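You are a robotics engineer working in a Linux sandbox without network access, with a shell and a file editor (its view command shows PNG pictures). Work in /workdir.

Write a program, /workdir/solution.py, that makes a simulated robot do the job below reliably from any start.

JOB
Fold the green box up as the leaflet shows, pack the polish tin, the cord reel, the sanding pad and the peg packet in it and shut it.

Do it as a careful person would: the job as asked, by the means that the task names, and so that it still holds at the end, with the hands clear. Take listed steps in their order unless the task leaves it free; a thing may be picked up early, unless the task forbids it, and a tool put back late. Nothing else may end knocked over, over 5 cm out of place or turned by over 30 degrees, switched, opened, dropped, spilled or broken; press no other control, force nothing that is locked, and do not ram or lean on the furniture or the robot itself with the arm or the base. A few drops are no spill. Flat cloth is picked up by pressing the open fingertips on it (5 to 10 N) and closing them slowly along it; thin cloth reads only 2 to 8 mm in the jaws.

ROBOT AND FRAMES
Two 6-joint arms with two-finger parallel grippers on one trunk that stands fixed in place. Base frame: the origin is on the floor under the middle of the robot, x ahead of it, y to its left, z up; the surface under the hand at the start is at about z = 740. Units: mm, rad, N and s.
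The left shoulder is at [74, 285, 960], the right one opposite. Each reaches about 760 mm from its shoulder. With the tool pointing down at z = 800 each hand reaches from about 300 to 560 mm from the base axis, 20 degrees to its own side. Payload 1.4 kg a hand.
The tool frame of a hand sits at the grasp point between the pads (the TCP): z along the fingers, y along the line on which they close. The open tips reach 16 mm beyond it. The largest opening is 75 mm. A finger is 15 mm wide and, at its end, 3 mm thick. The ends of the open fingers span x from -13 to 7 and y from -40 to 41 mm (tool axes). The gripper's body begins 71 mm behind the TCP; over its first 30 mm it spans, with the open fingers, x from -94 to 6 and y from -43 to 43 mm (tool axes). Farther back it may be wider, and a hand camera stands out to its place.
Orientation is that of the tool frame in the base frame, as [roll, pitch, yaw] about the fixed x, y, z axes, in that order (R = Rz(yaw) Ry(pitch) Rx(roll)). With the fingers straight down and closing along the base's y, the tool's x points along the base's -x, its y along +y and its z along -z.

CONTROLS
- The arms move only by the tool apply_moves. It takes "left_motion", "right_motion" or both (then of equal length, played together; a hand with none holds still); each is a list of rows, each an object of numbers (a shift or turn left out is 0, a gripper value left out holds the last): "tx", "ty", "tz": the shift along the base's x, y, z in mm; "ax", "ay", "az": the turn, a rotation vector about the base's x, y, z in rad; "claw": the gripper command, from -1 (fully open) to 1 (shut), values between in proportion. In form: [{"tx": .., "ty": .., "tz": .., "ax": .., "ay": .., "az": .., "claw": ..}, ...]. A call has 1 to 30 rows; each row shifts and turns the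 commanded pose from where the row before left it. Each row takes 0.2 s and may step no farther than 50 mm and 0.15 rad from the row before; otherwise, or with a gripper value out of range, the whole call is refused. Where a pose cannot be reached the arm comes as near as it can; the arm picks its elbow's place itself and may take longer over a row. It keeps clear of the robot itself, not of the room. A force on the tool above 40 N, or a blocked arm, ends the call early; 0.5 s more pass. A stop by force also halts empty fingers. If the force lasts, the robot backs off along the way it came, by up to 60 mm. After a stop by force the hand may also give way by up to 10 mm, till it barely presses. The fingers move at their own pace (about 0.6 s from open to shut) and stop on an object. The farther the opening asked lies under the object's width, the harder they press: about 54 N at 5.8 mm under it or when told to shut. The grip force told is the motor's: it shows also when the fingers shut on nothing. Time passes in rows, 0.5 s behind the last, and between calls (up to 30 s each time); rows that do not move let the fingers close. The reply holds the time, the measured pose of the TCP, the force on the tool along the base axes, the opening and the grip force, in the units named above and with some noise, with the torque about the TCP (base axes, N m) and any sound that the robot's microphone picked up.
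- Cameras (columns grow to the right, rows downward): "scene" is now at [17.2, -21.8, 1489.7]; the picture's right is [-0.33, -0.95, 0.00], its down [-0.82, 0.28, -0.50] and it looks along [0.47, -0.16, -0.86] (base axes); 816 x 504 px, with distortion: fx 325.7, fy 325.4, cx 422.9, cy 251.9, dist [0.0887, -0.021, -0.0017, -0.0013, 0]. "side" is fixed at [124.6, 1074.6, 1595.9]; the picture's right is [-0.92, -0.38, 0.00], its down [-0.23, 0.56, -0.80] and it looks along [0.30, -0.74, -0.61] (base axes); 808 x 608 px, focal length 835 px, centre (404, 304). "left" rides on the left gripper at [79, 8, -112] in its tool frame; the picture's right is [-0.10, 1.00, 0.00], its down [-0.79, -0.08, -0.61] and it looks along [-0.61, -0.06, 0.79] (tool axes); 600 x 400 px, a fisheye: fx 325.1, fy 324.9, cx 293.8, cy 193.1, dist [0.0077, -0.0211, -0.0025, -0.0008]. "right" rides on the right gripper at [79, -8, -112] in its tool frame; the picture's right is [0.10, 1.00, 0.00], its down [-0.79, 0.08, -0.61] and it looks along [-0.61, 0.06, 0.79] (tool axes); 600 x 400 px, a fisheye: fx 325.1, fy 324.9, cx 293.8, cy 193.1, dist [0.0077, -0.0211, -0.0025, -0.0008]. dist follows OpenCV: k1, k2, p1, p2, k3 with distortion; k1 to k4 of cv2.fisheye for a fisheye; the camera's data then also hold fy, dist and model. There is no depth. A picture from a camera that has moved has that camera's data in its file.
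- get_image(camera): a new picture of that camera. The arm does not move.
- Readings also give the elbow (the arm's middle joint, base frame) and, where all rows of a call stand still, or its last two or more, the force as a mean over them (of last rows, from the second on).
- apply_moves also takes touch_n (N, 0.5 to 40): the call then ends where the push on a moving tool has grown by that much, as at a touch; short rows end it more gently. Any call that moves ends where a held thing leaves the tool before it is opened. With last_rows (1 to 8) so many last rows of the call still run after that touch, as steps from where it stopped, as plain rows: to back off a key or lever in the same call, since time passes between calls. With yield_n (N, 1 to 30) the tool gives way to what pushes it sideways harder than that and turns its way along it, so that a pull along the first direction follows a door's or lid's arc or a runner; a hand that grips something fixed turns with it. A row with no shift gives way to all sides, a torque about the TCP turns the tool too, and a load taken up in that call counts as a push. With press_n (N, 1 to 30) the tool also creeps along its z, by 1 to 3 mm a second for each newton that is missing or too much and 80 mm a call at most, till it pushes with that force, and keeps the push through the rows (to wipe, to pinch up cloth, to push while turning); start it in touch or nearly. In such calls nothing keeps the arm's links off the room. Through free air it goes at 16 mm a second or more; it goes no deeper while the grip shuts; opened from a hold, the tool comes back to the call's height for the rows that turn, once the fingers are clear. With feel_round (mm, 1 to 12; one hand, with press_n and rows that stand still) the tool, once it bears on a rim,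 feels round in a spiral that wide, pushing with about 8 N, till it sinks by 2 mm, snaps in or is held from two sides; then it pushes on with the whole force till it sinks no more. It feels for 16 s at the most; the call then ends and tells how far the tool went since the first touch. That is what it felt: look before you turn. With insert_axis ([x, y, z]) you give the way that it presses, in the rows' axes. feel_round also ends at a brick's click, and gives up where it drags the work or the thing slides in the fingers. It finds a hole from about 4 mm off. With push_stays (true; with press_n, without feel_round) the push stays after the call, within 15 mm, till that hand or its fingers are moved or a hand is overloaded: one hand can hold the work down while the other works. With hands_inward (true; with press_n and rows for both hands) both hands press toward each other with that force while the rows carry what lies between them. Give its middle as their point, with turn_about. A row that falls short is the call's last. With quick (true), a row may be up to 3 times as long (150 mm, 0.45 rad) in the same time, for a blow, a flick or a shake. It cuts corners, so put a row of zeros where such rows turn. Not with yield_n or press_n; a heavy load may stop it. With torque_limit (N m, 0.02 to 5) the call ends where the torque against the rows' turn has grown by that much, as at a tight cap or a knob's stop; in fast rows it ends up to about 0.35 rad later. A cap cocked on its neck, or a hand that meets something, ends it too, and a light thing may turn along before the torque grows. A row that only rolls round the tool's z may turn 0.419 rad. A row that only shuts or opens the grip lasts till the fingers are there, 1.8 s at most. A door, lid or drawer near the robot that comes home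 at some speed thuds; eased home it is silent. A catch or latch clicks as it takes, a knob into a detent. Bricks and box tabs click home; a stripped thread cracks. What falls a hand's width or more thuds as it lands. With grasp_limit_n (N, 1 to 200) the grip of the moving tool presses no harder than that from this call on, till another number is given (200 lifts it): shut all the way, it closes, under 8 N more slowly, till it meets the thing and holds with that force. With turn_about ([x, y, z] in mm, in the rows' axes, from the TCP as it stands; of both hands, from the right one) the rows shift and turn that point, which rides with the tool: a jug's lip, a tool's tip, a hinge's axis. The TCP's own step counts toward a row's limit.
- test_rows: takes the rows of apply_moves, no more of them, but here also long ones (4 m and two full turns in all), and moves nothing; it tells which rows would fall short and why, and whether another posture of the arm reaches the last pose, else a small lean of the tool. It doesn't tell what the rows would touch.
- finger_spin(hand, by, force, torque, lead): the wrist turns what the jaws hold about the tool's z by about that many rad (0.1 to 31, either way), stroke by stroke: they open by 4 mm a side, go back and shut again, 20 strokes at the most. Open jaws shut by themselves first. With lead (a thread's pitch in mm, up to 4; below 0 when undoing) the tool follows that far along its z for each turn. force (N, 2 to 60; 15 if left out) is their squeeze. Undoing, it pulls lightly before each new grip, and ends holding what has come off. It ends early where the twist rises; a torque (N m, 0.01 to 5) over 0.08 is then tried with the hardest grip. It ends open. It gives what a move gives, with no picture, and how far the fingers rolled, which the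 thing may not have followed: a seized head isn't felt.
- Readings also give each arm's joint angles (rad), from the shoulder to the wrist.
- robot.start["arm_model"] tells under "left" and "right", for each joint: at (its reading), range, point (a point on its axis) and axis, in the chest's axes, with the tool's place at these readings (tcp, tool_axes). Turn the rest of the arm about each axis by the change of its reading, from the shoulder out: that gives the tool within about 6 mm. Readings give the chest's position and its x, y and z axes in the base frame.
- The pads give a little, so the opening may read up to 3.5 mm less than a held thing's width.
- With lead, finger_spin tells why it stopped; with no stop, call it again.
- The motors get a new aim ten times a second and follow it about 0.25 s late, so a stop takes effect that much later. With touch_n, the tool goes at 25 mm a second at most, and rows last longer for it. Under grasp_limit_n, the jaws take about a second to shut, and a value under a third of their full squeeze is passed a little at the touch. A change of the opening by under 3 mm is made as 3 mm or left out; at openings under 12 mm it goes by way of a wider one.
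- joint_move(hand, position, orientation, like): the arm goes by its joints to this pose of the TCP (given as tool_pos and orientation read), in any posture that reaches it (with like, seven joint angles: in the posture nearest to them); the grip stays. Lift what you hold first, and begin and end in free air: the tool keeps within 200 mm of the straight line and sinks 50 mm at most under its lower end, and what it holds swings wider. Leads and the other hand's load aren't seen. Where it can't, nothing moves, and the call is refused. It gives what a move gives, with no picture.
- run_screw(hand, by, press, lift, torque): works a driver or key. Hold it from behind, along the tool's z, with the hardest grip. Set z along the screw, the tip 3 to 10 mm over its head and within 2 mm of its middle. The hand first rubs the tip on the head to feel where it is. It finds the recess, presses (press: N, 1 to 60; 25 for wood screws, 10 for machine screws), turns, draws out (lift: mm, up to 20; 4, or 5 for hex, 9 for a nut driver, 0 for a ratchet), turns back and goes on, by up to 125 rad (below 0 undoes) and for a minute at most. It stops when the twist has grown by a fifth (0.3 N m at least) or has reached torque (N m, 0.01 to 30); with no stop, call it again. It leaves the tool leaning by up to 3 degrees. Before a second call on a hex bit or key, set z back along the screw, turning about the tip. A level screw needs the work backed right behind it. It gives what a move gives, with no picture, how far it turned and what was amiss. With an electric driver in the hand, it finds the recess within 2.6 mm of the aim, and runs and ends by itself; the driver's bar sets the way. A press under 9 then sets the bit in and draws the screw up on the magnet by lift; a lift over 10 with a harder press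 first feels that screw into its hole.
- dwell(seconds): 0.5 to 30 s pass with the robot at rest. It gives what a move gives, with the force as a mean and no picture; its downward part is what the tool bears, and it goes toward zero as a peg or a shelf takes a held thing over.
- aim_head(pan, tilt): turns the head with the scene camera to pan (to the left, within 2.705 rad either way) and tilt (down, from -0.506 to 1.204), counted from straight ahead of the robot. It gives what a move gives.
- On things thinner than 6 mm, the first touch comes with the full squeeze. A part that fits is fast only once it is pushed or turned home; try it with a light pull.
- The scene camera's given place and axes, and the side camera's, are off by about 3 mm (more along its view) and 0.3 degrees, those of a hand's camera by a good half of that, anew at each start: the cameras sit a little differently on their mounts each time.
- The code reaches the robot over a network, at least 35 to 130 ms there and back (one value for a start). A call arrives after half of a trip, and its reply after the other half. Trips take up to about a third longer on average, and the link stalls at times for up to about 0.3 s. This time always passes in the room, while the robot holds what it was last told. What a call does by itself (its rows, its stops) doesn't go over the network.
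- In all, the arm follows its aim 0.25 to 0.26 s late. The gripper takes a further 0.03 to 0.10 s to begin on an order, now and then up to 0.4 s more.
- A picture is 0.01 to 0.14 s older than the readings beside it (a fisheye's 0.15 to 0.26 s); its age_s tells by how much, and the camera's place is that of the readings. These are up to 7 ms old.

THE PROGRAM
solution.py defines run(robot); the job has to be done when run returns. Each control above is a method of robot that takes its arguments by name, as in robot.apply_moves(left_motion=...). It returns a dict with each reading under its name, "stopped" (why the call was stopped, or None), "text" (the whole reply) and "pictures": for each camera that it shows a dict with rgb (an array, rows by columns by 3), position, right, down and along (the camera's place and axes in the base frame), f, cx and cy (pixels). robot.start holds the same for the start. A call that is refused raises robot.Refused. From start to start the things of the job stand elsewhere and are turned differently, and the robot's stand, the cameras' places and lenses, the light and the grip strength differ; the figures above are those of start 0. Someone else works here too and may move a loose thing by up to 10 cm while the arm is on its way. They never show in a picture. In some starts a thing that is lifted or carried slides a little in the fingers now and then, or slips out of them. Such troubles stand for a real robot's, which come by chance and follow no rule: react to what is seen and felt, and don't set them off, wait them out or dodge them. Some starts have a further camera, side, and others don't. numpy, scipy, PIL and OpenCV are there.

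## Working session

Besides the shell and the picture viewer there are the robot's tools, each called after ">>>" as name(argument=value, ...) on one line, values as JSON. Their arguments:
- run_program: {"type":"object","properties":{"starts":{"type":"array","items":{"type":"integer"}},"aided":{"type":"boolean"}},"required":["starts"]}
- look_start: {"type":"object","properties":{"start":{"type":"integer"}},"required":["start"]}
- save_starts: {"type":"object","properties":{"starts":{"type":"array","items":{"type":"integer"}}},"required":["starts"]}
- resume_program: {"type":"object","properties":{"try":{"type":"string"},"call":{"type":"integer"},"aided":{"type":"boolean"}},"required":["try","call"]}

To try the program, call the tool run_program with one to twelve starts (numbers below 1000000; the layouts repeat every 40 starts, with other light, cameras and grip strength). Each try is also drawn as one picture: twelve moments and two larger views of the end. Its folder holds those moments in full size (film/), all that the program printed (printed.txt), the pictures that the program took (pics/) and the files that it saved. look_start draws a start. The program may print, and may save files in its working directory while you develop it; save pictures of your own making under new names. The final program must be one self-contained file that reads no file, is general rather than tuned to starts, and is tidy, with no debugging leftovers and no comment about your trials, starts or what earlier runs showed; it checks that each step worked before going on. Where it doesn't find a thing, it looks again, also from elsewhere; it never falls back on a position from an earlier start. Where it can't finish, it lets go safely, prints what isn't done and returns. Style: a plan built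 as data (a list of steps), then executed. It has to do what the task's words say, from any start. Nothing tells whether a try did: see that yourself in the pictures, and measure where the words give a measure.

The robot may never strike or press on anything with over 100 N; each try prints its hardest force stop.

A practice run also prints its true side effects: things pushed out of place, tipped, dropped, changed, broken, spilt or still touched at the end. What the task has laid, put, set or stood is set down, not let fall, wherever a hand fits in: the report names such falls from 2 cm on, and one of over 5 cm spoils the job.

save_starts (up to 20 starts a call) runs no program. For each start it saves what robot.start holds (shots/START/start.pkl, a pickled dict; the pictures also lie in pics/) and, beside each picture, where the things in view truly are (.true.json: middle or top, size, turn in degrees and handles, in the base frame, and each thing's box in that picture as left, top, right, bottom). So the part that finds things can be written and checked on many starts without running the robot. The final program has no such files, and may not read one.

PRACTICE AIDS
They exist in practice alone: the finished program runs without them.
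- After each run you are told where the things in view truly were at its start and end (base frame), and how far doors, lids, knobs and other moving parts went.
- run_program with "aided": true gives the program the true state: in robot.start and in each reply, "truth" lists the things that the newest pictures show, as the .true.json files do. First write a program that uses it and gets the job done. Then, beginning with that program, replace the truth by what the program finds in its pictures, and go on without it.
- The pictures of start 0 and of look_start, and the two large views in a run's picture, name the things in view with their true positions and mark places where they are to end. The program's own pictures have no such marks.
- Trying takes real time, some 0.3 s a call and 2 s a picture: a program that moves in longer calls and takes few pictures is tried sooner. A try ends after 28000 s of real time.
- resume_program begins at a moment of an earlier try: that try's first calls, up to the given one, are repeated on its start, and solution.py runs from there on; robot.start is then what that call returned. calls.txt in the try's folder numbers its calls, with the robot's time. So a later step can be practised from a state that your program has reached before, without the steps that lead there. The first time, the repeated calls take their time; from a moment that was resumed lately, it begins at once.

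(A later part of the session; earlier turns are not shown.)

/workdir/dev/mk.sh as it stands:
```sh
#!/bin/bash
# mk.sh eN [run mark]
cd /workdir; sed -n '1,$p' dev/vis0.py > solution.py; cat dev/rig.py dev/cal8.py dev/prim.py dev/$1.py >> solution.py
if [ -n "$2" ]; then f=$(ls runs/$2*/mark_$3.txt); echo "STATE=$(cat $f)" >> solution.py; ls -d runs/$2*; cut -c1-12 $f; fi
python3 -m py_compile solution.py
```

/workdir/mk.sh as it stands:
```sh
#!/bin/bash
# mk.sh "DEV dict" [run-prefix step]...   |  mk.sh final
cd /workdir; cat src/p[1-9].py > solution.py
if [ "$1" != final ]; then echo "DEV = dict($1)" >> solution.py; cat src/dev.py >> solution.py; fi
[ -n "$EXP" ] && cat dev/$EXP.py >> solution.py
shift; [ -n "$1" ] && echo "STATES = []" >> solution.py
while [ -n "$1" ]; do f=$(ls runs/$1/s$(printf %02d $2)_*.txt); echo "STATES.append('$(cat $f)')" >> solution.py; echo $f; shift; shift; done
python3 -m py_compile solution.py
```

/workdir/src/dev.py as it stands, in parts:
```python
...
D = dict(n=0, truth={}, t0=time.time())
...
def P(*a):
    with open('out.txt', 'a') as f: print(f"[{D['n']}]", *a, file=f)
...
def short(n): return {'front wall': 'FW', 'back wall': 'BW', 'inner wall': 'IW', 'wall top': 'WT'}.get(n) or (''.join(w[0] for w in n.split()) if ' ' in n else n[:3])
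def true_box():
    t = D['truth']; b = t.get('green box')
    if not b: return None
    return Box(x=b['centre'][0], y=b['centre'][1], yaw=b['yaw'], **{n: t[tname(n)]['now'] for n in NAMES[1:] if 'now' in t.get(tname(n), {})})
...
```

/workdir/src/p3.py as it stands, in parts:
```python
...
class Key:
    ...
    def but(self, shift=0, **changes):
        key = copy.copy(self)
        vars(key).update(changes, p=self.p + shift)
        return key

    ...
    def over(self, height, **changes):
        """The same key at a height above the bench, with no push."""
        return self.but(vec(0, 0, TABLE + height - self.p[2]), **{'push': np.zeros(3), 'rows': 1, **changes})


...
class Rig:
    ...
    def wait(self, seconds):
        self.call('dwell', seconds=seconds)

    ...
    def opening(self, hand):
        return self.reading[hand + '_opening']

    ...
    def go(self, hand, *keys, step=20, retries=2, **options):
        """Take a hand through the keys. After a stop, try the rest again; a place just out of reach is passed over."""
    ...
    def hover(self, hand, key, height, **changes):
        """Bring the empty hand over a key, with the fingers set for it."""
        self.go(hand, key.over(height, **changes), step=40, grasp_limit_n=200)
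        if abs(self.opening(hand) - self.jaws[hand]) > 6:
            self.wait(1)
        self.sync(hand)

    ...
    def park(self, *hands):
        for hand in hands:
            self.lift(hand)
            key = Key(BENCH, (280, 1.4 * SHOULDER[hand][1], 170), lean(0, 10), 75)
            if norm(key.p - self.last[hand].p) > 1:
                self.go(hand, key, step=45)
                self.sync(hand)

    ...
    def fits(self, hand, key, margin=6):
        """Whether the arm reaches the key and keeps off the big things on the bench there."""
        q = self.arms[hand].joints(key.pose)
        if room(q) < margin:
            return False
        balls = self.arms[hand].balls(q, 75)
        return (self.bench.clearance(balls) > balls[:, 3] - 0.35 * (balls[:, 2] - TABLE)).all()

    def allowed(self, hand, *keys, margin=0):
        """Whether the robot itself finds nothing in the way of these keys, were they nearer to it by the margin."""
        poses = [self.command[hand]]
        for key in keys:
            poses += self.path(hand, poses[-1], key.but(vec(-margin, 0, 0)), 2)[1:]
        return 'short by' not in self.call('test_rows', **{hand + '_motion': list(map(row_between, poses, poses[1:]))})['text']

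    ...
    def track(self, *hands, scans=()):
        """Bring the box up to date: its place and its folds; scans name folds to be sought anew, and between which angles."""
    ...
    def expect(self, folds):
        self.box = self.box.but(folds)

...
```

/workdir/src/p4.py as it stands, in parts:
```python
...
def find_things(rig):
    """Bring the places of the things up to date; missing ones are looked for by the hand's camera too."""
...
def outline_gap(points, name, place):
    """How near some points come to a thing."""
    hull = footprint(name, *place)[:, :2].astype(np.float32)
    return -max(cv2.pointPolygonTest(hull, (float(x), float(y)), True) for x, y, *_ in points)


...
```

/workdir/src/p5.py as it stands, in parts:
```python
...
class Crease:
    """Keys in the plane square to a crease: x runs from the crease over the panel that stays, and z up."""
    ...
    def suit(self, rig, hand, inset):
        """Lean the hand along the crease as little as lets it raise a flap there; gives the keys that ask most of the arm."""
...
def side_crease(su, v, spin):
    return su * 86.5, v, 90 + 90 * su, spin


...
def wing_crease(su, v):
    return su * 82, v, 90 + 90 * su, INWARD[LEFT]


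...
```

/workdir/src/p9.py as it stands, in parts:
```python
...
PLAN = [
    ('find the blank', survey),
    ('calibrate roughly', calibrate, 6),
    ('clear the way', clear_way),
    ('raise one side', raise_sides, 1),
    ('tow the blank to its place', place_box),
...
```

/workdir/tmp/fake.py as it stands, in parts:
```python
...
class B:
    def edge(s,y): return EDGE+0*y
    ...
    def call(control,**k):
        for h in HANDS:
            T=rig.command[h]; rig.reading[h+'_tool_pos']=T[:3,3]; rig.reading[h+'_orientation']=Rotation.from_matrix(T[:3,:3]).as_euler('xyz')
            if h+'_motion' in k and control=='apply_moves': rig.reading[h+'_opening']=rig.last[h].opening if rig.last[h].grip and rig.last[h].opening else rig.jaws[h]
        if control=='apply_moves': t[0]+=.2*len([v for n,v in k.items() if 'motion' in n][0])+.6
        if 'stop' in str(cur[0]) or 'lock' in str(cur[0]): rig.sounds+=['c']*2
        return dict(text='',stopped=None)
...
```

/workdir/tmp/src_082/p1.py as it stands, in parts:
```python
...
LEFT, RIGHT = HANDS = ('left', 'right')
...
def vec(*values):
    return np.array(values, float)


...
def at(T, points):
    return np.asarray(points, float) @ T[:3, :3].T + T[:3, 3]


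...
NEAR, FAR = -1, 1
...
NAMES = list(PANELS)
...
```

```bash
cd /workdir && cat > dev/x7.py <<'EOF'

FL = [('near side', [side_crease(NEAR, v, 0)[:3] for v in (0, 40, -40)], 48, 20), ('far side', [side_crease(FAR, v, 0)[:3] for v in (0, 40, -40)], 48, 20),
      ('inner wall', [(0, -141.4, 90)], 47, 21), ('far wing', [wing_crease(FAR, 230)[:3]], 40, 24), ('near wing', [wing_crease(NEAR, 230)[:3]], 40, 24), ('tuck', [(0, 297.5, -90)], 40, 24)]
def lift(rig, hand, c, name, length, inset, catch, hold, press, final=None, dip=-2):
    def key(roll, opening, press=press, side=0, x=inset, **more):
        return c.key((x, 3), -roll, opening, push=(side, -press), toe=7, **more)
    def st():
        rig.call('get_image', camera=hand); t = true_box(); return t[name] + t['wall top'] * (name == 'inner wall')
    wide = min(75, length + inset + 8); s = ''
    try:
        rig.hover(hand, key(dip, wide), 45)
        rig.go(hand, key(dip, wide).over(8), key(dip, wide, 0, rows=2), key(dip, wide, rows=3), retries=0)
        rig.go(hand, key(dip, wide - 9, side=3, rows=5).but(opening=wide - 16), grasp_limit_n=catch, retries=0)
        span = rig.opening(hand); k = lambda roll, **m: key(roll, span, **m).but(opening=None)
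        s = f'o{span:.0f} '
        if final is None:
            rig.go(hand, k(3.5, rows=2), grasp_limit_n=hold, retries=0)
            s += f"g{rig.reading[hand + '_gripper_force']:.0f}"
            for w in (0, 2, 4):
                if w: rig.wait(w)
                a = st(); s += f" {a:.1f}"
                if a < 2: break
        else:
            rig.go(hand, k(20, press=press - 3, rows=final), grasp_limit_n=hold, retries=0)
            s += f"top {st():.0f} o{rig.opening(hand):.0f}"
    except Trouble as e: s += 'stop'
    loose = rig.last[hand].but(grip=False, opening=min(rig.opening(hand) + 12, 75), push=vec(0, 0, -8), rows=3)
    rig.go(hand, loose, loose.over(25, rows=2), grasp_limit_n=200)
    if final: D['rest'] = st(); s += f" rest {D['rest']:.1f}"
    return s.ljust(22)
def flaps(rig):
    find_things(rig); done = 0
    for name, places, length, inset in FL:
        ch = []
        for hand, place, spin in product(HANDS, places, (-90, 90, 0)):
            if (spin == 0) != (abs(place[2]) == 90): continue
            c = Crease(rig.box, *place, spin); keys = c.suit(rig, hand, inset); x, y, _ = at(c.frame, (-length - 14, 0, 0))
            ease = rig.ease(hand, *keys)
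            if ease > 8 and x > rig.bench.edge(y) and x > 255 and all(rig.fits(hand, k, 0) for k in keys) and all(outline_gap([(x, y)], n, p) > 25 for n, p in rig.things.items()):
                ch.append((ease - 0.3 * c.pitch + (hand == LEFT), hand, place, spin, keys))
        for _, hand, place, spin, keys in sorted(ch, key=lambda c: -c[0])[:2]:
            if done >= 3: return
            rig.park(*HANDS)
            if not rig.allowed(hand, *keys, margin=8): continue
            def fresh():
                rig.go(hand, keys[0].but(rows=3), step=40); rig.track(hand)
                c = Crease(rig.box, *place, spin); c.suit(rig, hand, inset); return c
            c = fresh(); done += 1
            P('FLAP', short(name).ljust(3), hand[0], str(c.pitch).ljust(2), *['| ' + lift(rig, hand, c, name, length, inset, *v) for v in ((16, 16, 22), (16, 8, 22), (16, 28, 22), (11, 11, 15))])
            for v in ((16, 16, 22, 9), (16, 8, 22, 9), (16, 16, 22, 3), (16, 26, 22, 9))[(done + int(rig.reading['time'] * 7)) % 3:]:
                P('PRISE', short(name), v, lift(rig, hand, fresh(), name, length, inset, *v))
                if D['rest'] > 1.5: break
            rig.park(hand); rig.call('get_image', camera='scene'); t = true_box(); rig.expect({n: t[n] for n in NAMES[1:] if t[n] > 3})
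            break
PLAN[2:] = [('flaps', flaps)]
EOF
EXP=x7 ./mk.sh "save=0,cheat=1,tries=1"
```

```text
(no output)
```

>>> run_program(starts=[44,49,50,75,59,65,41,43], aided=true)

```text
start 44: the program ran to its end; ended at 353 s after 270 calls; force stops 1, the hardest at 40 N; side effects: none; picture: runs/096_start44/film.png
truly, at the start (base frame, mm): green box middle [446.0, 99.0, 741.0], turned 24.0 degrees; polish tin middle [434.0, -201.0, 750.0], turned -57.0 degrees; green box inside top [445.0, 101.0, 743.0], turned 24.0 degrees; cord reel middle [648.0, -217.0, 751.0], turned -11.0 degrees; sanding pad middle [558.0, -149.0, 750.0], turned -65.0 degrees; peg packet middle [492.0, -350.0, 750.0], turned 159.0 degrees; green box left side middle [345.0, 55.0, 741.0], turned to 0.0 degrees (shut 90.0, open 0.0); green box left back ear middle [301.0, 156.0, 741.0], turned to 0.0 degrees (shut 90.0, open 0.0); green box back wall middle [402.0, 201.0, 741.0], turned to -0.0 degrees (shut 90.0, open 0.0); green box left front ear middle [390.0, -48.0, 741.0], turned to -0.0 degrees (shut 90.0, open 0.0); green box left lid wing middle [266.0, 260.0, 741.0], turned to 0.0 degrees (shut 90.0, open 0.0); green box front wall middle [490.0, -2.0, 741.0], turned to -0.0 degrees (shut 90.0, open 0.0); green box lid middle [359.0, 297.0, 741.0], turned to -0.0 degrees (shut 90.0, open 0.0); green box wall top middle [501.0, -27.0, 741.0], turned to -0.0 degrees (shut 90.0, open 0.0); green box right side middle [547.0, 144.0, 741.0], turned to 0.0 degrees (shut 90.0, open 0.0); green box right back ear middle [503.0, 244.0, 741.0], turned to 0.0 degrees (shut 90.0, open 0.0)
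truly, at the end (base frame, mm): green box middle [439.0, 97.0, 742.0], turned 24.0 degrees; polish tin middle [434.0, -201.0, 750.0], turned -57.0 degrees; green box inside top [438.0, 99.0, 743.0], turned 24.0 degrees; cord reel middle [648.0, -217.0, 751.0], turned -11.0 degrees; sanding pad middle [558.0, -149.0, 750.0], turned -65.0 degrees; peg packet middle [492.0, -350.0, 750.0], turned 159.0 degrees; green box lid flap middle [311.0, 388.0, 742.0], turned to 0.0 degrees (shut 90.0, open 0.0); green box lid middle [352.0, 295.0, 741.0], turned to 0.0 degrees (shut 90.0, open 0.0); green box left lid wing middle [259.0, 258.0, 741.0], turned to 0.0 degrees (shut 90.0, open 0.0); green box right lid wing middle [443.0, 339.0, 742.0], turned to 0.0 degrees (shut 90.0, open 0.0); green box back wall middle [394.0, 199.0, 742.0], turned to -0.0 degrees (shut 90.0, open 0.0); green box left back ear middle [294.0, 154.0, 742.0], turned to 0.1 degrees (shut 90.0, open 0.0); green box right back ear middle [496.0, 243.0, 742.0], turned to 0.3 degrees (shut 90.0, open 0.0); green box left side middle [338.0, 53.0, 742.0], turned to 0.2 degrees (shut 90.0, open 0.0); green work shorts middle [552.0, -714.0, 768.0], its own corners (two of the hem, then the upper outer ends) [[609.0, -660.0, 741.0], [590.0, -809.0, 741.0], [544.0, -749.0, 764.0], [487.0, -576.0, 742.0]], the middle of its top edge [555.0, -635.0, 766.0], 22% lying open; green box left front ear middle [383.0, -50.0, 742.0], turned to 0.3 degrees (shut 90.0, open 0.0)
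truly, parts that move: green box left side turns from 90 (shut) to 0 (open) degrees: 0 at the start, 0 to 8.4 on the way, 0.2 at the end; green box left back ear turns from 90 (shut) to 0 (open) degrees: 0 at the start, 0 to 0.1 on the way, 0.1 at the end; green box back wall turns from 90 (shut) to 0 (open) degrees: -0 at the start, -0 to 0.3 on the way, -0 at the end; green box left front ear turns from 90 (shut) to 0 (open) degrees: -0 at the start, -0 to 0.3 on the way, 0.3 at the end; green box left lid wing turns from 90 (shut) to 0 (open) degrees: 0 at the start, 0 to 0 on the way, 0 at the end; green box front wall turns from 90 (shut) to 0 (open) degrees: -0 at the start, -0.1 to 0.6 on the way, -0 at the end; green box lid turns from 90 (shut) to 0 (open) degrees: -0 at the start, -0.2 to 0.1 on the way, 0 at the end; green box wall top turns from 90 (shut) to 0 (open) degrees: -0 at the start, -0.1 to 16.8 on the way, 2 at the end

start 49: the program ran to its end; ended at 328 s after 246 calls; force stops 1, the hardest at 40 N; side effects: none; picture: runs/096_start49/film.png
truly, at the start (base frame, mm): green box middle [405.0, 184.0, 741.0], turned 17.0 degrees; polish tin middle [364.0, -248.0, 750.0], turned -107.0 degrees; green box inside top [404.0, 185.0, 743.0], turned 17.0 degrees; cord reel middle [383.0, -131.0, 751.0], turned 84.0 degrees; sanding pad middle [291.0, -177.0, 750.0], turned 2.0 degrees; peg packet middle [470.0, -259.0, 750.0], turned -71.0 degrees; green box left side middle [299.0, 151.0, 741.0], turned to 0.0 degrees (shut 90.0, open 0.0); green box left front ear middle [332.0, 44.0, 741.0], turned to -0.0 degrees (shut 90.0, open 0.0); green box front wall middle [437.0, 78.0, 741.0], turned to -0.0 degrees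 (shut 90.0, open 0.0); green box wall top middle [445.0, 51.0, 741.0], turned to -0.0 degrees (shut 90.0, open 0.0); green box inner wall middle [453.0, 26.0, 741.0], turned to 0.0 degrees (shut 90.0, open 0.0); green box left back ear middle [267.0, 257.0, 741.0], turned to 0.0 degrees (shut 90.0, open 0.0); green box back wall middle [373.0, 289.0, 741.0], turned to -0.0 degrees (shut 90.0, open 0.0); green box right side middle [511.0, 216.0, 741.0], turned to 0.0 degrees (shut 90.0, open 0.0); green box right front ear middle [543.0, 108.0, 741.0], turned to -0.0 degrees (shut 90.0, open 0.0); green box right back ear middle [479.0, 321.0, 741.0], turned to 0.0 degrees (shut 90.0, open 0.0)
truly, at the end (base frame, mm): green box middle [391.0, 191.0, 741.0], turned 15.0 degrees; polish tin middle [364.0, -248.0, 750.0], turned -107.0 degrees; green box inside top [390.0, 192.0, 743.0], turned 15.0 degrees; cord reel middle [383.0, -131.0, 751.0], turned 84.0 degrees; sanding pad middle [291.0, -177.0, 750.0], turned 2.0 degrees; peg packet middle [470.0, -259.0, 750.0], turned -71.0 degrees; green box left lid wing middle [236.0, 376.0, 742.0], turned to 0.0 degrees (shut 90.0, open 0.0); green box lid middle [334.0, 400.0, 741.0], turned to -0.0 degrees (shut 90.0, open 0.0); green box lid flap middle [308.0, 497.0, 742.0], turned to 0.0 degrees (shut 90.0, open 0.0); green box left back ear middle [256.0, 269.0, 746.0], turned to 0.0 degrees (shut 90.0, open 0.0); green box back wall middle [362.0, 298.0, 741.0], turned to 0.0 degrees (shut 90.0, open 0.0); green box right lid wing middle [431.0, 429.0, 742.0], turned to 0.0 degrees (shut 90.0, open 0.0); green box right back ear middle [469.0, 326.0, 742.0], turned to 0.4 degrees (shut 90.0, open 0.0); green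 work shorts middle [452.0, -614.0, 768.0], its own corners (two of the hem, then the upper outer ends) [[509.0, -560.0, 741.0], [490.0, -709.0, 741.0], [444.0, -648.0, 764.0], [387.0, -476.0, 742.0]], the middle of its top edge [456.0, -535.0, 766.0], 22% lying open; green box left side middle [284.0, 162.0, 746.0], turned to 9.9 degrees (shut 90.0, open 0.0); green box right side middle [497.0, 219.0, 742.0], turned to 0.6 degrees (shut 90.0, open 0.0)
truly, parts that move: green box left side turns from 90 (shut) to 0 (open) degrees: 0 at the start, 0 to 31.2 on the way, 9.9 at the end; green box left front ear turns from 90 (shut) to 0 (open) degrees: -0 at the start, -0 to 0.1 on the way, -0 at the end; green box front wall turns from 90 (shut) to 0 (open) degrees: -0 at the start, -0.2 to 0.4 on the way, -0 at the end; green box wall top turns from 90 (shut) to 0 (open) degrees: -0 at the start, -0 to 16.9 on the way, 2.5 at the end; green box inner wall turns from 90 (shut) to 0 (open) degrees: 0 at the start, -1.3 to 14.2 on the way, -1 at the end; green box left back ear turns from 90 (shut) to 0 (open) degrees: 0 at the start, 0 to 0.1 on the way, 0 at the end; green box back wall turns from 90 (shut) to 0 (open) degrees: -0 at the start, -0 to 0.1 on the way, 0 at the end; green box right side turns from 90 (shut) to 0 (open) degrees: 0 at the start, 0 to 8.4 on the way, 0.6 at the end

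start 50: the program ran to its end; ended at 340 s after 256 calls; force stops 3, the hardest at 40 N; side effects: none; picture: runs/096_start50/film.png
truly, at the start (base frame, mm): green box middle [390.0, 202.0, 741.0], turned 34.0 degrees; polish tin middle [468.0, -122.0, 750.0], turned 16.0 degrees; green box inside top [389.0, 203.0, 743.0], turned 34.0 degrees; cord reel middle [533.0, -21.0, 751.0], turned -89.0 degrees; sanding pad middle [536.0, -206.0, 750.0], turned -151.0 degrees; peg packet middle [385.0, -238.0, 750.0], turned 121.0 degrees; green box left side middle [298.0, 140.0, 741.0], turned to 0.0 degrees (shut 90.0, open 0.0); green box left front ear middle [361.0, 47.0, 741.0], turned to -0.0 degrees (shut 90.0, open 0.0); green box left back ear middle [237.0, 231.0, 741.0], turned to 0.0 degrees (shut 90.0, open 0.0); green box front wall middle [452.0, 110.0, 741.0], turned to -0.0 degrees (shut 90.0, open 0.0); green box wall top middle [467.0, 88.0, 741.0], turned to -0.0 degrees (shut 90.0, open 0.0); green box inner wall middle [482.0, 65.0, 741.0], turned to -0.0 degrees (shut 90.0, open 0.0); green box back wall middle [328.0, 294.0, 741.0], turned to -0.0 degrees (shut 90.0, open 0.0); green work shorts middle [502.0, -614.0, 768.0], its own corners (two of the hem, then the upper outer ends) [[559.0, -560.0, 741.0], [540.0, -709.0, 741.0], [494.0, -649.0, 764.0], [437.0, -476.0, 742.0]], the middle of its top edge [505.0, -535.0, 766.0], 22% lying open; green box left lid wing middle [183.0, 327.0, 741.0], turned to 0.0 degrees (shut 90.0, open 0.0); green box right side middle [481.0, 264.0, 741.0], turned to 0.0 degrees (shut 90.0, open 0.0)
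truly, at the end (base frame, mm): green box middle [378.0, 205.0, 741.0], turned 33.0 degrees; polish tin middle [468.0, -122.0, 750.0], turned 16.0 degrees; green box inside top [378.0, 206.0, 743.0], turned 33.0 degrees; cord reel middle [533.0, -21.0, 751.0], turned -89.0 degrees; sanding pad middle [536.0, -206.0, 750.0], turned -151.0 degrees; peg packet middle [385.0, -238.0, 750.0], turned 121.0 degrees; green box lid middle [260.0, 386.0, 741.0], turned to 0.0 degrees (shut 90.0, open 0.0); green box right lid wing middle [342.0, 444.0, 742.0], turned to 0.0 degrees (shut 90.0, open 0.0); green box lid flap middle [204.0, 470.0, 742.0], turned to 0.0 degrees (shut 90.0, open 0.0); green box back wall middle [318.0, 298.0, 741.0], turned to -0.0 degrees (shut 90.0, open 0.0); green box left lid wing middle [174.0, 333.0, 741.0], turned to -0.0 degrees (shut 90.0, open 0.0); green box right back ear middle [410.0, 358.0, 742.0], turned to 0.3 degrees (shut 90.0, open 0.0); green box left back ear middle [226.0, 237.0, 742.0], turned to 0.2 degrees (shut 90.0, open 0.0); green box right side middle [471.0, 266.0, 742.0], turned to 0.1 degrees (shut 90.0, open 0.0); green box left side middle [286.0, 144.0, 742.0], turned to 0.4 degrees (shut 90.0, open 0.0); green work shorts middle [502.0, -614.0, 768.0], its own corners (two of the hem, then the upper outer ends) [[559.0, -560.0, 741.0], [540.0, -709.0, 741.0], [494.0, -649.0, 764.0], [437.0, -476.0, 742.0]], the middle of its top edge [505.0, -535.0, 766.0], 22% lying open
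truly, parts that move: green box left side turns from 90 (shut) to 0 (open) degrees: 0 at the start, 0 to 7.1 on the way, 0.4 at the end; green box left front ear turns from 90 (shut) to 0 (open) degrees: -0 at the start, -0 to 0.3 on the way, 0.3 at the end; green box left back ear turns from 90 (shut) to 0 (open) degrees: 0 at the start, 0 to 0.3 on the way, 0.2 at the end; green box front wall turns from 90 (shut) to 0 (open) degrees: -0 at the start, -0.1 to 0.5 on the way, 0 at the end; green box wall top turns from 90 (shut) to 0 (open) degrees: -0 at the start, -0 to 17.6 on the way, 2.8 at the end; green box inner wall turns from 90 (shut) to 0 (open) degrees: -0 at the start, -1.4 to 14 on the way, -1.1 at the end; green box back wall turns from 90 (shut) to 0 (open) degrees: -0 at the start, -0.1 to 0.2 on the way, -0 at the end; green box left lid wing turns from 90 (shut) to 0 (open) degrees: 0 at the start, 0 to 0 on the way, -0 at the end

start 75: the program ran to its end; ended at 351 s after 272 calls; force stops 0; side effects: none; picture: runs/096_start75/film.png
truly, at the start (base frame, mm): green box middle [418.0, 223.0, 741.0], turned -11.0 degrees; polish tin middle [318.0, -3.0, 750.0], turned -22.0 degrees; green box inside top [418.0, 225.0, 743.0], turned -11.0 degrees; cord reel middle [444.0, -160.0, 751.0], turned -72.0 degrees; sanding pad middle [490.0, -70.0, 750.0], turned 8.0 degrees; peg packet middle [400.0, -39.0, 750.0], turned 90.0 degrees; green box left side middle [309.0, 244.0, 741.0], turned to 0.0 degrees (shut 90.0, open 0.0); green box left front ear middle [288.0, 134.0, 741.0], turned to -0.0 degrees (shut 90.0, open 0.0); green box left back ear middle [330.0, 352.0, 741.0], turned to 0.0 degrees (shut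 90.0, open 0.0); green box front wall middle [397.0, 114.0, 741.0], turned to -0.0 degrees (shut 90.0, open 0.0); green box back wall middle [439.0, 332.0, 741.0], turned to -0.0 degrees (shut 90.0, open 0.0); green box wall top middle [391.0, 87.0, 741.0], turned to -0.0 degrees (shut 90.0, open 0.0); green work shorts middle [452.0, -564.0, 768.0], its own corners (two of the hem, then the upper outer ends) [[509.0, -510.0, 741.0], [490.0, -659.0, 741.0], [444.0, -599.0, 764.0], [387.0, -426.0, 742.0]], the middle of its top edge [455.0, -485.0, 766.0], 22% lying open; green box inner wall middle [386.0, 61.0, 741.0], turned to 0.0 degrees (shut 90.0, open 0.0); green box right side middle [526.0, 202.0, 741.0], turned to 0.0 degrees (shut 90.0, open 0.0); green box left lid wing middle [361.0, 458.0, 741.0], turned to 0.0 degrees (shut 90.0, open 0.0)
truly, at the end (base frame, mm): green box middle [401.0, 225.0, 742.0], turned -13.0 degrees; polish tin middle [318.0, -3.0, 750.0], turned -22.0 degrees; green box inside top [402.0, 227.0, 743.0], turned -13.0 degrees; cord reel middle [444.0, -160.0, 751.0], turned -72.0 degrees; sanding pad middle [490.0, -70.0, 750.0], turned 8.0 degrees; peg packet middle [400.0, -39.0, 750.0], turned 90.0 degrees; green box left back ear middle [318.0, 357.0, 742.0], turned to 0.3 degrees (shut 90.0, open 0.0); green box left lid wing middle [352.0, 461.0, 742.0], turned to 0.0 degrees (shut 90.0, open 0.0); green box left side middle [293.0, 250.0, 742.0], turned to 0.2 degrees (shut 90.0, open 0.0); green box back wall middle [426.0, 333.0, 742.0], turned to -0.0 degrees (shut 90.0, open 0.0); green box lid middle [449.0, 436.0, 741.0], turned to 0.0 degrees (shut 90.0, open 0.0); green work shorts middle [452.0, -564.0, 768.0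], its own corners (two of the hem, then the upper outer ends) [[509.0, -510.0, 741.0], [490.0, -659.0, 741.0], [444.0, -599.0, 764.0], [387.0, -426.0, 742.0]], the middle of its top edge [455.0, -485.0, 766.0], 22% lying open; green box lid flap middle [472.0, 534.0, 742.0], turned to 0.0 degrees (shut 90.0, open 0.0); green box right lid wing middle [548.0, 417.0, 742.0], turned to 0.0 degrees (shut 90.0, open 0.0); green box left front ear middle [269.0, 140.0, 742.0], turned to 0.1 degrees (shut 90.0, open 0.0); green box right back ear middle [533.0, 308.0, 742.0], turned to 0.3 degrees (shut 90.0, open 0.0)
truly, parts that move: green box left side turns from 90 (shut) to 0 (open) degrees: 0 at the start, 0 to 8.3 on the way, 0.2 at the end; green box left front ear turns from 90 (shut) to 0 (open) degrees: -0 at the start, -0 to 0.1 on the way, 0.1 at the end; green box left back ear turns from 90 (shut) to 0 (open) degrees: 0 at the start, 0 to 0.4 on the way, 0.3 at the end; green box front wall turns from 90 (shut) to 0 (open) degrees: -0 at the start, -0.1 to 0.4 on the way, -0 at the end; green box back wall turns from 90 (shut) to 0 (open) degrees: -0 at the start, -0.1 to 0.2 on the way, -0 at the end; green box wall top turns from 90 (shut) to 0 (open) degrees: -0 at the start, -0 to 17.1 on the way, 2.9 at the end; green box inner wall turns from 90 (shut) to 0 (open) degrees: 0 at the start, -1.4 to 14.4 on the way, -1 at the end; green box right side turns from 90 (shut) to 0 (open) degrees: 0 at the start, 0 to 8.4 on the way, 0.7 at the end

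start 59: the program ran to its end; ended at 310 s after 241 calls; force stops 0; side effects: none; picture: runs/096_start59/film.png
truly, at the start (base frame, mm): green box middle [510.0, 169.0, 741.0], turned 41.0 degrees; polish tin middle [374.0, -257.0, 750.0], turned 79.0 degrees; green box inside top [508.0, 170.0, 743.0], turned 41.0 degrees; cord reel middle [411.0, -99.0, 751.0], turned 162.0 degrees; sanding pad middle [503.0, -72.0, 750.0], turned -147.0 degrees; peg packet middle [644.0, -217.0, 750.0], turned 66.0 degrees; green box left back ear middle [354.0, 178.0, 741.0], turned to 0.0 degrees (shut 90.0, open 0.0); green box left side middle [427.0, 95.0, 741.0], turned to 0.0 degrees (shut 90.0, open 0.0); green box left lid wing middle [289.0, 266.0, 741.0], turned to 0.0 degrees (shut 90.0, open 0.0); green box back wall middle [436.0, 252.0, 741.0], turned to -0.0 degrees (shut 90.0, open 0.0); green box lid middle [366.0, 331.0, 741.0], turned to -0.0 degrees (shut 90.0, open 0.0); green box left front ear middle [501.0, 11.0, 741.0], turned to -0.0 degrees (shut 90.0, open 0.0); green box lid flap middle [299.0, 406.0, 741.0], turned to 0.0 degrees (shut 90.0, open 0.0); green box front wall middle [583.0, 86.0, 741.0], turned to -0.0 degrees (shut 90.0, open 0.0); green box right back ear middle [519.0, 324.0, 741.0], turned to 0.0 degrees (shut 90.0, open 0.0); green box right lid wing middle [440.0, 400.0, 741.0], turned to 0.0 degrees (shut 90.0, open 0.0)
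truly, at the end (base frame, mm): green box middle [507.0, 180.0, 742.0], turned 42.0 degrees; polish tin middle [374.0, -257.0, 750.0], turned 79.0 degrees; green box inside top [506.0, 181.0, 743.0], turned 42.0 degrees; cord reel middle [411.0, -99.0, 751.0], turned 162.0 degrees; sanding pad middle [503.0, -72.0, 750.0], turned -147.0 degrees; peg packet middle [644.0, -217.0, 750.0], turned 66.0 degrees; green box lid flap middle [295.0, 416.0, 742.0], turned to 0.2 degrees (shut 90.0, open 0.0); green box lid middle [362.0, 341.0, 741.0], turned to 0.0 degrees (shut 90.0, open 0.0); green box left lid wing middle [286.0, 276.0, 742.0], turned to 0.0 degrees (shut 90.0, open 0.0); green box right lid wing middle [435.0, 410.0, 742.0], turned to 0.3 degrees (shut 90.0, open 0.0); green box back wall middle [433.0, 262.0, 742.0], turned to -0.0 degrees (shut 90.0, open 0.0); green box left back ear middle [352.0, 188.0, 745.0], turned to 0.1 degrees (shut 90.0, open 0.0); green box right back ear middle [515.0, 336.0, 742.0], turned to 0.2 degrees (shut 90.0, open 0.0); green box left side middle [425.0, 106.0, 745.0], turned to 8.8 degrees (shut 90.0, open 0.0); green work shorts middle [552.0, -664.0, 768.0], its own corners (two of the hem, then the upper outer ends) [[609.0, -610.0, 741.0], [590.0, -759.0, 741.0], [544.0, -699.0, 764.0], [487.0, -526.0, 742.0]], the middle of its top edge [555.0, -585.0, 766.0], 22% lying open; green box right side middle [589.0, 254.0, 742.0], turned to 1.7 degrees (shut 90.0, open 0.0)
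truly, parts that move: green box left back ear turns from 90 (shut) to 0 (open) degrees: 0 at the start, 0 to 0.1 on the way, 0.1 at the end; green box left side turns from 90 (shut) to 0 (open) degrees: 0 at the start, 0 to 8.8 on the way, 8.8 at the end; green box left lid wing turns from 90 (shut) to 0 (open) degrees: 0 at the start, 0 to 0 on the way, 0 at the end; green box back wall turns from 90 (shut) to 0 (open) degrees: -0 at the start, -0.1 to 0.3 on the way, -0 at the end; green box lid turns from 90 (shut) to 0 (open) degrees: -0 at the start, -0.3 to 0.1 on the way, 0 at the end; green box left front ear turns from 90 (shut) to 0 (open) degrees: -0 at the start, -0 to -0 on the way, -0 at the end; green box lid flap turns from 90 (shut) to 0 (open) degrees: 0 at the start, 0 to 0.2 on the way, 0.2 at the end; green box front wall turns from 90 (shut) to 0 (open) degrees: -0 at the start, -0 to 0.6 on the way, 0.5 at the end

start 65: the program ran to its end; ended at 153 s after 120 calls; force stops 2, the hardest at 40 N; side effects: none; picture: runs/096_start65/film.png
truly, at the start (base frame, mm): green box middle [522.0, 272.0, 741.0], turned -172.0 degrees; polish tin middle [540.0, -179.0, 750.0], turned 77.0 degrees; green box inside top [523.0, 271.0, 743.0], turned -172.0 degrees; cord reel middle [428.0, -191.0, 751.0], turned 71.0 degrees; sanding pad middle [414.0, -86.0, 750.0], turned -136.0 degrees; peg packet middle [494.0, -270.0, 750.0], turned 31.0 degrees; green box right back ear middle [429.0, 147.0, 741.0], turned to 0.0 degrees (shut 90.0, open 0.0); green box right side middle [413.0, 256.0, 741.0], turned to 0.0 degrees (shut 90.0, open 0.0); green box right lid wing middle [455.0, 41.0, 741.0], turned to 0.0 degrees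 (shut 90.0, open 0.0); green box back wall middle [539.0, 163.0, 741.0], turned to -0.0 degrees (shut 90.0, open 0.0); green box right front ear middle [397.0, 368.0, 741.0], turned to -0.0 degrees (shut 90.0, open 0.0); green box lid middle [554.0, 59.0, 741.0], turned to 0.0 degrees (shut 90.0, open 0.0); green box front wall middle [506.0, 382.0, 741.0], turned to -0.0 degrees (shut 90.0, open 0.0); green box lid flap middle [569.0, -41.0, 741.0], turned to 0.0 degrees (shut 90.0, open 0.0); green work shorts middle [552.0, -664.0, 768.0], its own corners (two of the hem, then the upper outer ends) [[609.0, -610.0, 741.0], [590.0, -759.0, 741.0], [544.0, -699.0, 764.0], [487.0, -526.0, 742.0]], the middle of its top edge [555.0, -585.0, 766.0], 22% lying open; green box wall top middle [502.0, 409.0, 741.0], turned to -0.0 degrees (shut 90.0, open 0.0)
truly, at the end (base frame, mm): green box middle [520.0, 271.0, 741.0], turned -171.0 degrees; polish tin middle [540.0, -179.0, 750.0], turned 77.0 degrees; green box inside top [520.0, 269.0, 743.0], turned -171.0 degrees; cord reel middle [428.0, -191.0, 751.0], turned 71.0 degrees; sanding pad middle [414.0, -86.0, 750.0], turned -136.0 degrees; peg packet middle [494.0, -270.0, 750.0], turned 31.0 degrees; green box right front ear middle [394.0, 366.0, 742.0], turned to 0.3 degrees (shut 90.0, open 0.0); green box right side middle [411.0, 255.0, 742.0], turned to 0.3 degrees (shut 90.0, open 0.0); green box inner wall middle [496.0, 434.0, 742.0], turned to -0.0 degrees (shut 90.0, open 0.0); green box wall top middle [500.0, 408.0, 742.0], turned to -0.0 degrees (shut 90.0, open 0.0); green box front wall middle [504.0, 381.0, 742.0], turned to 0.3 degrees (shut 90.0, open 0.0); green box right back ear middle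 [427.0, 146.0, 742.0], turned to 0.1 degrees (shut 90.0, open 0.0); green box left front ear middle [613.0, 399.0, 742.0], turned to 0.2 degrees (shut 90.0, open 0.0); green work shorts middle [552.0, -664.0, 768.0], its own corners (two of the hem, then the upper outer ends) [[609.0, -610.0, 741.0], [590.0, -759.0, 741.0], [544.0, -699.0, 764.0], [487.0, -526.0, 742.0]], the middle of its top edge [555.0, -585.0, 766.0], 22% lying open; green box back wall middle [537.0, 162.0, 742.0], turned to 0.1 degrees (shut 90.0, open 0.0); green box left side middle [630.0, 288.0, 742.0], turned to 0.1 degrees (shut 90.0, open 0.0)
truly, parts that move: green box right back ear turns from 90 (shut) to 0 (open) degrees: 0 at the start, 0 to 0.1 on the way, 0.1 at the end; green box right side turns from 90 (shut) to 0 (open) degrees: 0 at the start, 0 to 9.1 on the way, 0.3 at the end; green box right lid wing turns from 90 (shut) to 0 (open) degrees: 0 at the start, 0 to 0 on the way, 0 at the end; green box back wall turns from 90 (shut) to 0 (open) degrees: -0 at the start, -0 to 0.1 on the way, 0.1 at the end; green box right front ear turns from 90 (shut) to 0 (open) degrees: -0 at the start, -0 to 0.3 on the way, 0.3 at the end; green box lid turns from 90 (shut) to 0 (open) degrees: 0 at the start, 0 to 0 on the way, 0 at the end; green box front wall turns from 90 (shut) to 0 (open) degrees: -0 at the start, -0 to 0.3 on the way, 0.3 at the end; green box lid flap turns from 90 (shut) to 0 (open) degrees: 0 at the start, 0 to 0 on the way, 0 at the end

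start 41: the program ran to its end; ended at 307 s after 230 calls; force stops 3, the hardest at 40 N; side effects: none; picture: runs/096_start41/film.png
truly, at the start (base frame, mm): green box middle [478.0, 145.0, 741.0], turned 33.0 degrees; polish tin middle [526.0, -293.0, 750.0], turned 59.0 degrees; green box inside top [477.0, 146.0, 743.0], turned 33.0 degrees; cord reel middle [496.0, -125.0, 751.0], turned -90.0 degrees; sanding pad middle [407.0, -238.0, 750.0], turned -100.0 degrees; peg packet middle [729.0, -161.0, 750.0], turned -149.0 degrees; green box left side middle [385.0, 84.0, 741.0], turned to 0.0 degrees (shut 90.0, open 0.0); green box left back ear middle [325.0, 176.0, 741.0], turned to 0.0 degrees (shut 90.0, open 0.0); green box back wall middle [417.0, 237.0, 741.0], turned to -0.0 degrees (shut 90.0, open 0.0); green box left front ear middle [447.0, -10.0, 741.0], turned to -0.0 degrees (shut 90.0, open 0.0); green box left lid wing middle [273.0, 273.0, 741.0], turned to 0.0 degrees (shut 90.0, open 0.0); green box lid middle [359.0, 326.0, 741.0], turned to -0.0 degrees (shut 90.0, open 0.0); green box front wall middle [539.0, 52.0, 741.0], turned to -0.0 degrees (shut 90.0, open 0.0); green box wall top middle [554.0, 29.0, 741.0], turned to -0.0 degrees (shut 90.0, open 0.0); green box inner wall middle [569.0, 7.0, 741.0], turned to 0.0 degrees (shut 90.0, open 0.0); green box right side middle [570.0, 206.0, 741.0], turned to 0.0 degrees (shut 90.0, open 0.0)
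truly, at the end (base frame, mm): green box middle [464.0, 153.0, 742.0], turned 33.0 degrees; polish tin middle [526.0, -293.0, 750.0], turned 59.0 degrees; green box inside top [463.0, 155.0, 743.0], turned 33.0 degrees; cord reel middle [496.0, -125.0, 751.0], turned -90.0 degrees; sanding pad middle [407.0, -238.0, 750.0], turned -100.0 degrees; peg packet middle [729.0, -161.0, 750.0], turned -149.0 degrees; green box lid flap middle [289.0, 418.0, 742.0], turned to 0.0 degrees (shut 90.0, open 0.0); green box lid middle [345.0, 334.0, 741.0], turned to 0.0 degrees (shut 90.0, open 0.0); green box left lid wing middle [259.0, 281.0, 742.0], turned to 0.0 degrees (shut 90.0, open 0.0); green box right lid wing middle [427.0, 392.0, 742.0], turned to 0.0 degrees (shut 90.0, open 0.0); green box back wall middle [403.0, 246.0, 742.0], turned to -0.0 degrees (shut 90.0, open 0.0); green box left back ear middle [311.0, 185.0, 742.0], turned to 0.4 degrees (shut 90.0, open 0.0); green box right back ear middle [495.0, 306.0, 742.0], turned to 0.2 degrees (shut 90.0, open 0.0); green box left side middle [371.0, 93.0, 742.0], turned to 0.3 degrees (shut 90.0, open 0.0); green box right side middle [556.0, 214.0, 742.0], turned to 0.6 degrees (shut 90.0, open 0.0); green work shorts middle [552.0, -664.0, 768.0], its own corners (two of the hem, then the upper outer ends) [[609.0, -610.0, 741.0], [590.0, -759.0, 741.0], [544.0, -699.0, 764.0], [487.0, -526.0, 742.0]], the middle of its top edge [555.0, -585.0, 766.0], 22% lying open
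truly, parts that move: green box left side turns from 90 (shut) to 0 (open) degrees: 0 at the start, 0 to 6.8 on the way, 0.3 at the end; green box left back ear turns from 90 (shut) to 0 (open) degrees: 0 at the start, 0 to 0.5 on the way, 0.4 at the end; green box back wall turns from 90 (shut) to 0 (open) degrees: -0 at the start, -0 to 0.3 on the way, -0 at the end; green box left front ear turns from 90 (shut) to 0 (open) degrees: -0 at the start, -0 to 0.4 on the way, 0.3 at the end; green box left lid wing turns from 90 (shut) to 0 (open) degrees: 0 at the start, 0 to 0 on the way, 0 at the end; green box lid turns from 90 (shut) to 0 (open) degrees: -0 at the start, -0.3 to -0 on the way, 0 at the end; green box front wall turns from 90 (shut) to 0 (open) degrees: -0 at the start, -0.1 to 0.6 on the way, -0 at the end; green box wall top turns from 90 (shut) to 0 (open) degrees: -0 at the start, -0.1 to 4.2 on the way, 1.2 at the end

start 43: the program ran to its end; ended at 352 s after 257 calls; force stops 1, the hardest at 40 N; side effects: none; picture: runs/096_start43/film.png
truly, at the start (base frame, mm): green box middle [389.0, 83.0, 741.0], turned 12.0 degrees; polish tin middle [288.0, -312.0, 750.0], turned -24.0 degrees; green box inside top [389.0, 85.0, 743.0], turned 12.0 degrees; cord reel middle [212.0, -73.0, 751.0], turned 159.0 degrees; sanding pad middle [358.0, -189.0, 750.0], turned 105.0 degrees; peg packet middle [473.0, -190.0, 750.0], turned 149.0 degrees; green box left side middle [281.0, 61.0, 741.0], turned to 0.0 degrees (shut 90.0, open 0.0); green box left front ear middle [303.0, -49.0, 741.0], turned to -0.0 degrees (shut 90.0, open 0.0); green box left back ear middle [258.0, 169.0, 741.0], turned to 0.0 degrees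 (shut 90.0, open 0.0); green box front wall middle [411.0, -25.0, 741.0], turned to -0.0 degrees (shut 90.0, open 0.0); green box inner wall middle [422.0, -79.0, 741.0], turned to 0.0 degrees (shut 90.0, open 0.0); green box wall top middle [417.0, -52.0, 741.0], turned to -0.0 degrees (shut 90.0, open 0.0); green box back wall middle [366.0, 192.0, 741.0], turned to -0.0 degrees (shut 90.0, open 0.0); green box right side middle [497.0, 106.0, 741.0], turned to 0.0 degrees (shut 90.0, open 0.0); green box left lid wing middle [246.0, 278.0, 741.0], turned to 0.0 degrees (shut 90.0, open 0.0); green box right front ear middle [520.0, -5.0, 741.0], turned to -0.0 degrees (shut 90.0, open 0.0)
truly, at the end (base frame, mm): green box middle [390.0, 78.0, 742.0], turned 11.0 degrees; polish tin middle [288.0, -312.0, 750.0], turned -24.0 degrees; green box inside top [390.0, 80.0, 743.0], turned 11.0 degrees; cord reel middle [212.0, -73.0, 751.0], turned 159.0 degrees; sanding pad middle [358.0, -189.0, 750.0], turned 105.0 degrees; peg packet middle [473.0, -190.0, 750.0], turned 149.0 degrees; green box lid flap middle [331.0, 390.0, 742.0], turned to 0.2 degrees (shut 90.0, open 0.0); green box left lid wing middle [251.0, 275.0, 742.0], turned to 0.3 degrees (shut 90.0, open 0.0); green box lid middle [350.0, 291.0, 741.0], turned to 0.1 degrees (shut 90.0, open 0.0); green box right lid wing middle [448.0, 313.0, 743.0], turned to 3.6 degrees (shut 90.0, open 0.0); green box back wall middle [370.0, 187.0, 742.0], turned to -0.1 degrees (shut 90.0, open 0.0); green box left back ear middle [261.0, 166.0, 742.0], turned to 0.2 degrees (shut 90.0, open 0.0); green box right back ear middle [478.0, 207.0, 743.0], turned to 0.2 degrees (shut 90.0, open 0.0); green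 work shorts middle [402.0, -714.0, 768.0], its own corners (two of the hem, then the upper outer ends) [[459.0, -660.0, 741.0], [440.0, -809.0, 741.0], [394.0, -749.0, 764.0], [337.0, -576.0, 742.0]], the middle of its top edge [405.0, -635.0, 766.0], 22% lying open; green box left side middle [282.0, 58.0, 742.0], turned to 0.2 degrees (shut 90.0, open 0.0); green box inner wall middle [421.0, -84.0, 742.0], turned to -1.0 degrees (shut 90.0, open 0.0)
truly, parts that move: green box left side turns from 90 (shut) to 0 (open) degrees: 0 at the start, 0 to 0.2 on the way, 0.2 at the end; green box left front ear turns from 90 (shut) to 0 (open) degrees: -0 at the start, -0 to 0.4 on the way, 0.3 at the end; green box left back ear turns from 90 (shut) to 0 (open) degrees: 0 at the start, 0 to 0.2 on the way, 0.2 at the end; green box front wall turns from 90 (shut) to 0 (open) degrees: -0 at the start, -0.1 to 0.4 on the way, -0 at the end; green box inner wall turns from 90 (shut) to 0 (open) degrees: 0 at the start, -1.1 to 14 on the way, -1 at the end; green box wall top turns from 90 (shut) to 0 (open) degrees: -0 at the start, -0 to 15.2 on the way, 1.1 at the end; green box back wall turns from 90 (shut) to 0 (open) degrees: -0 at the start, -0.1 to 0.2 on the way, -0.1 at the end; green box right side turns from 90 (shut) to 0 (open) degrees: 0 at the start, 0 to 7.5 on the way, 3 at the end
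```

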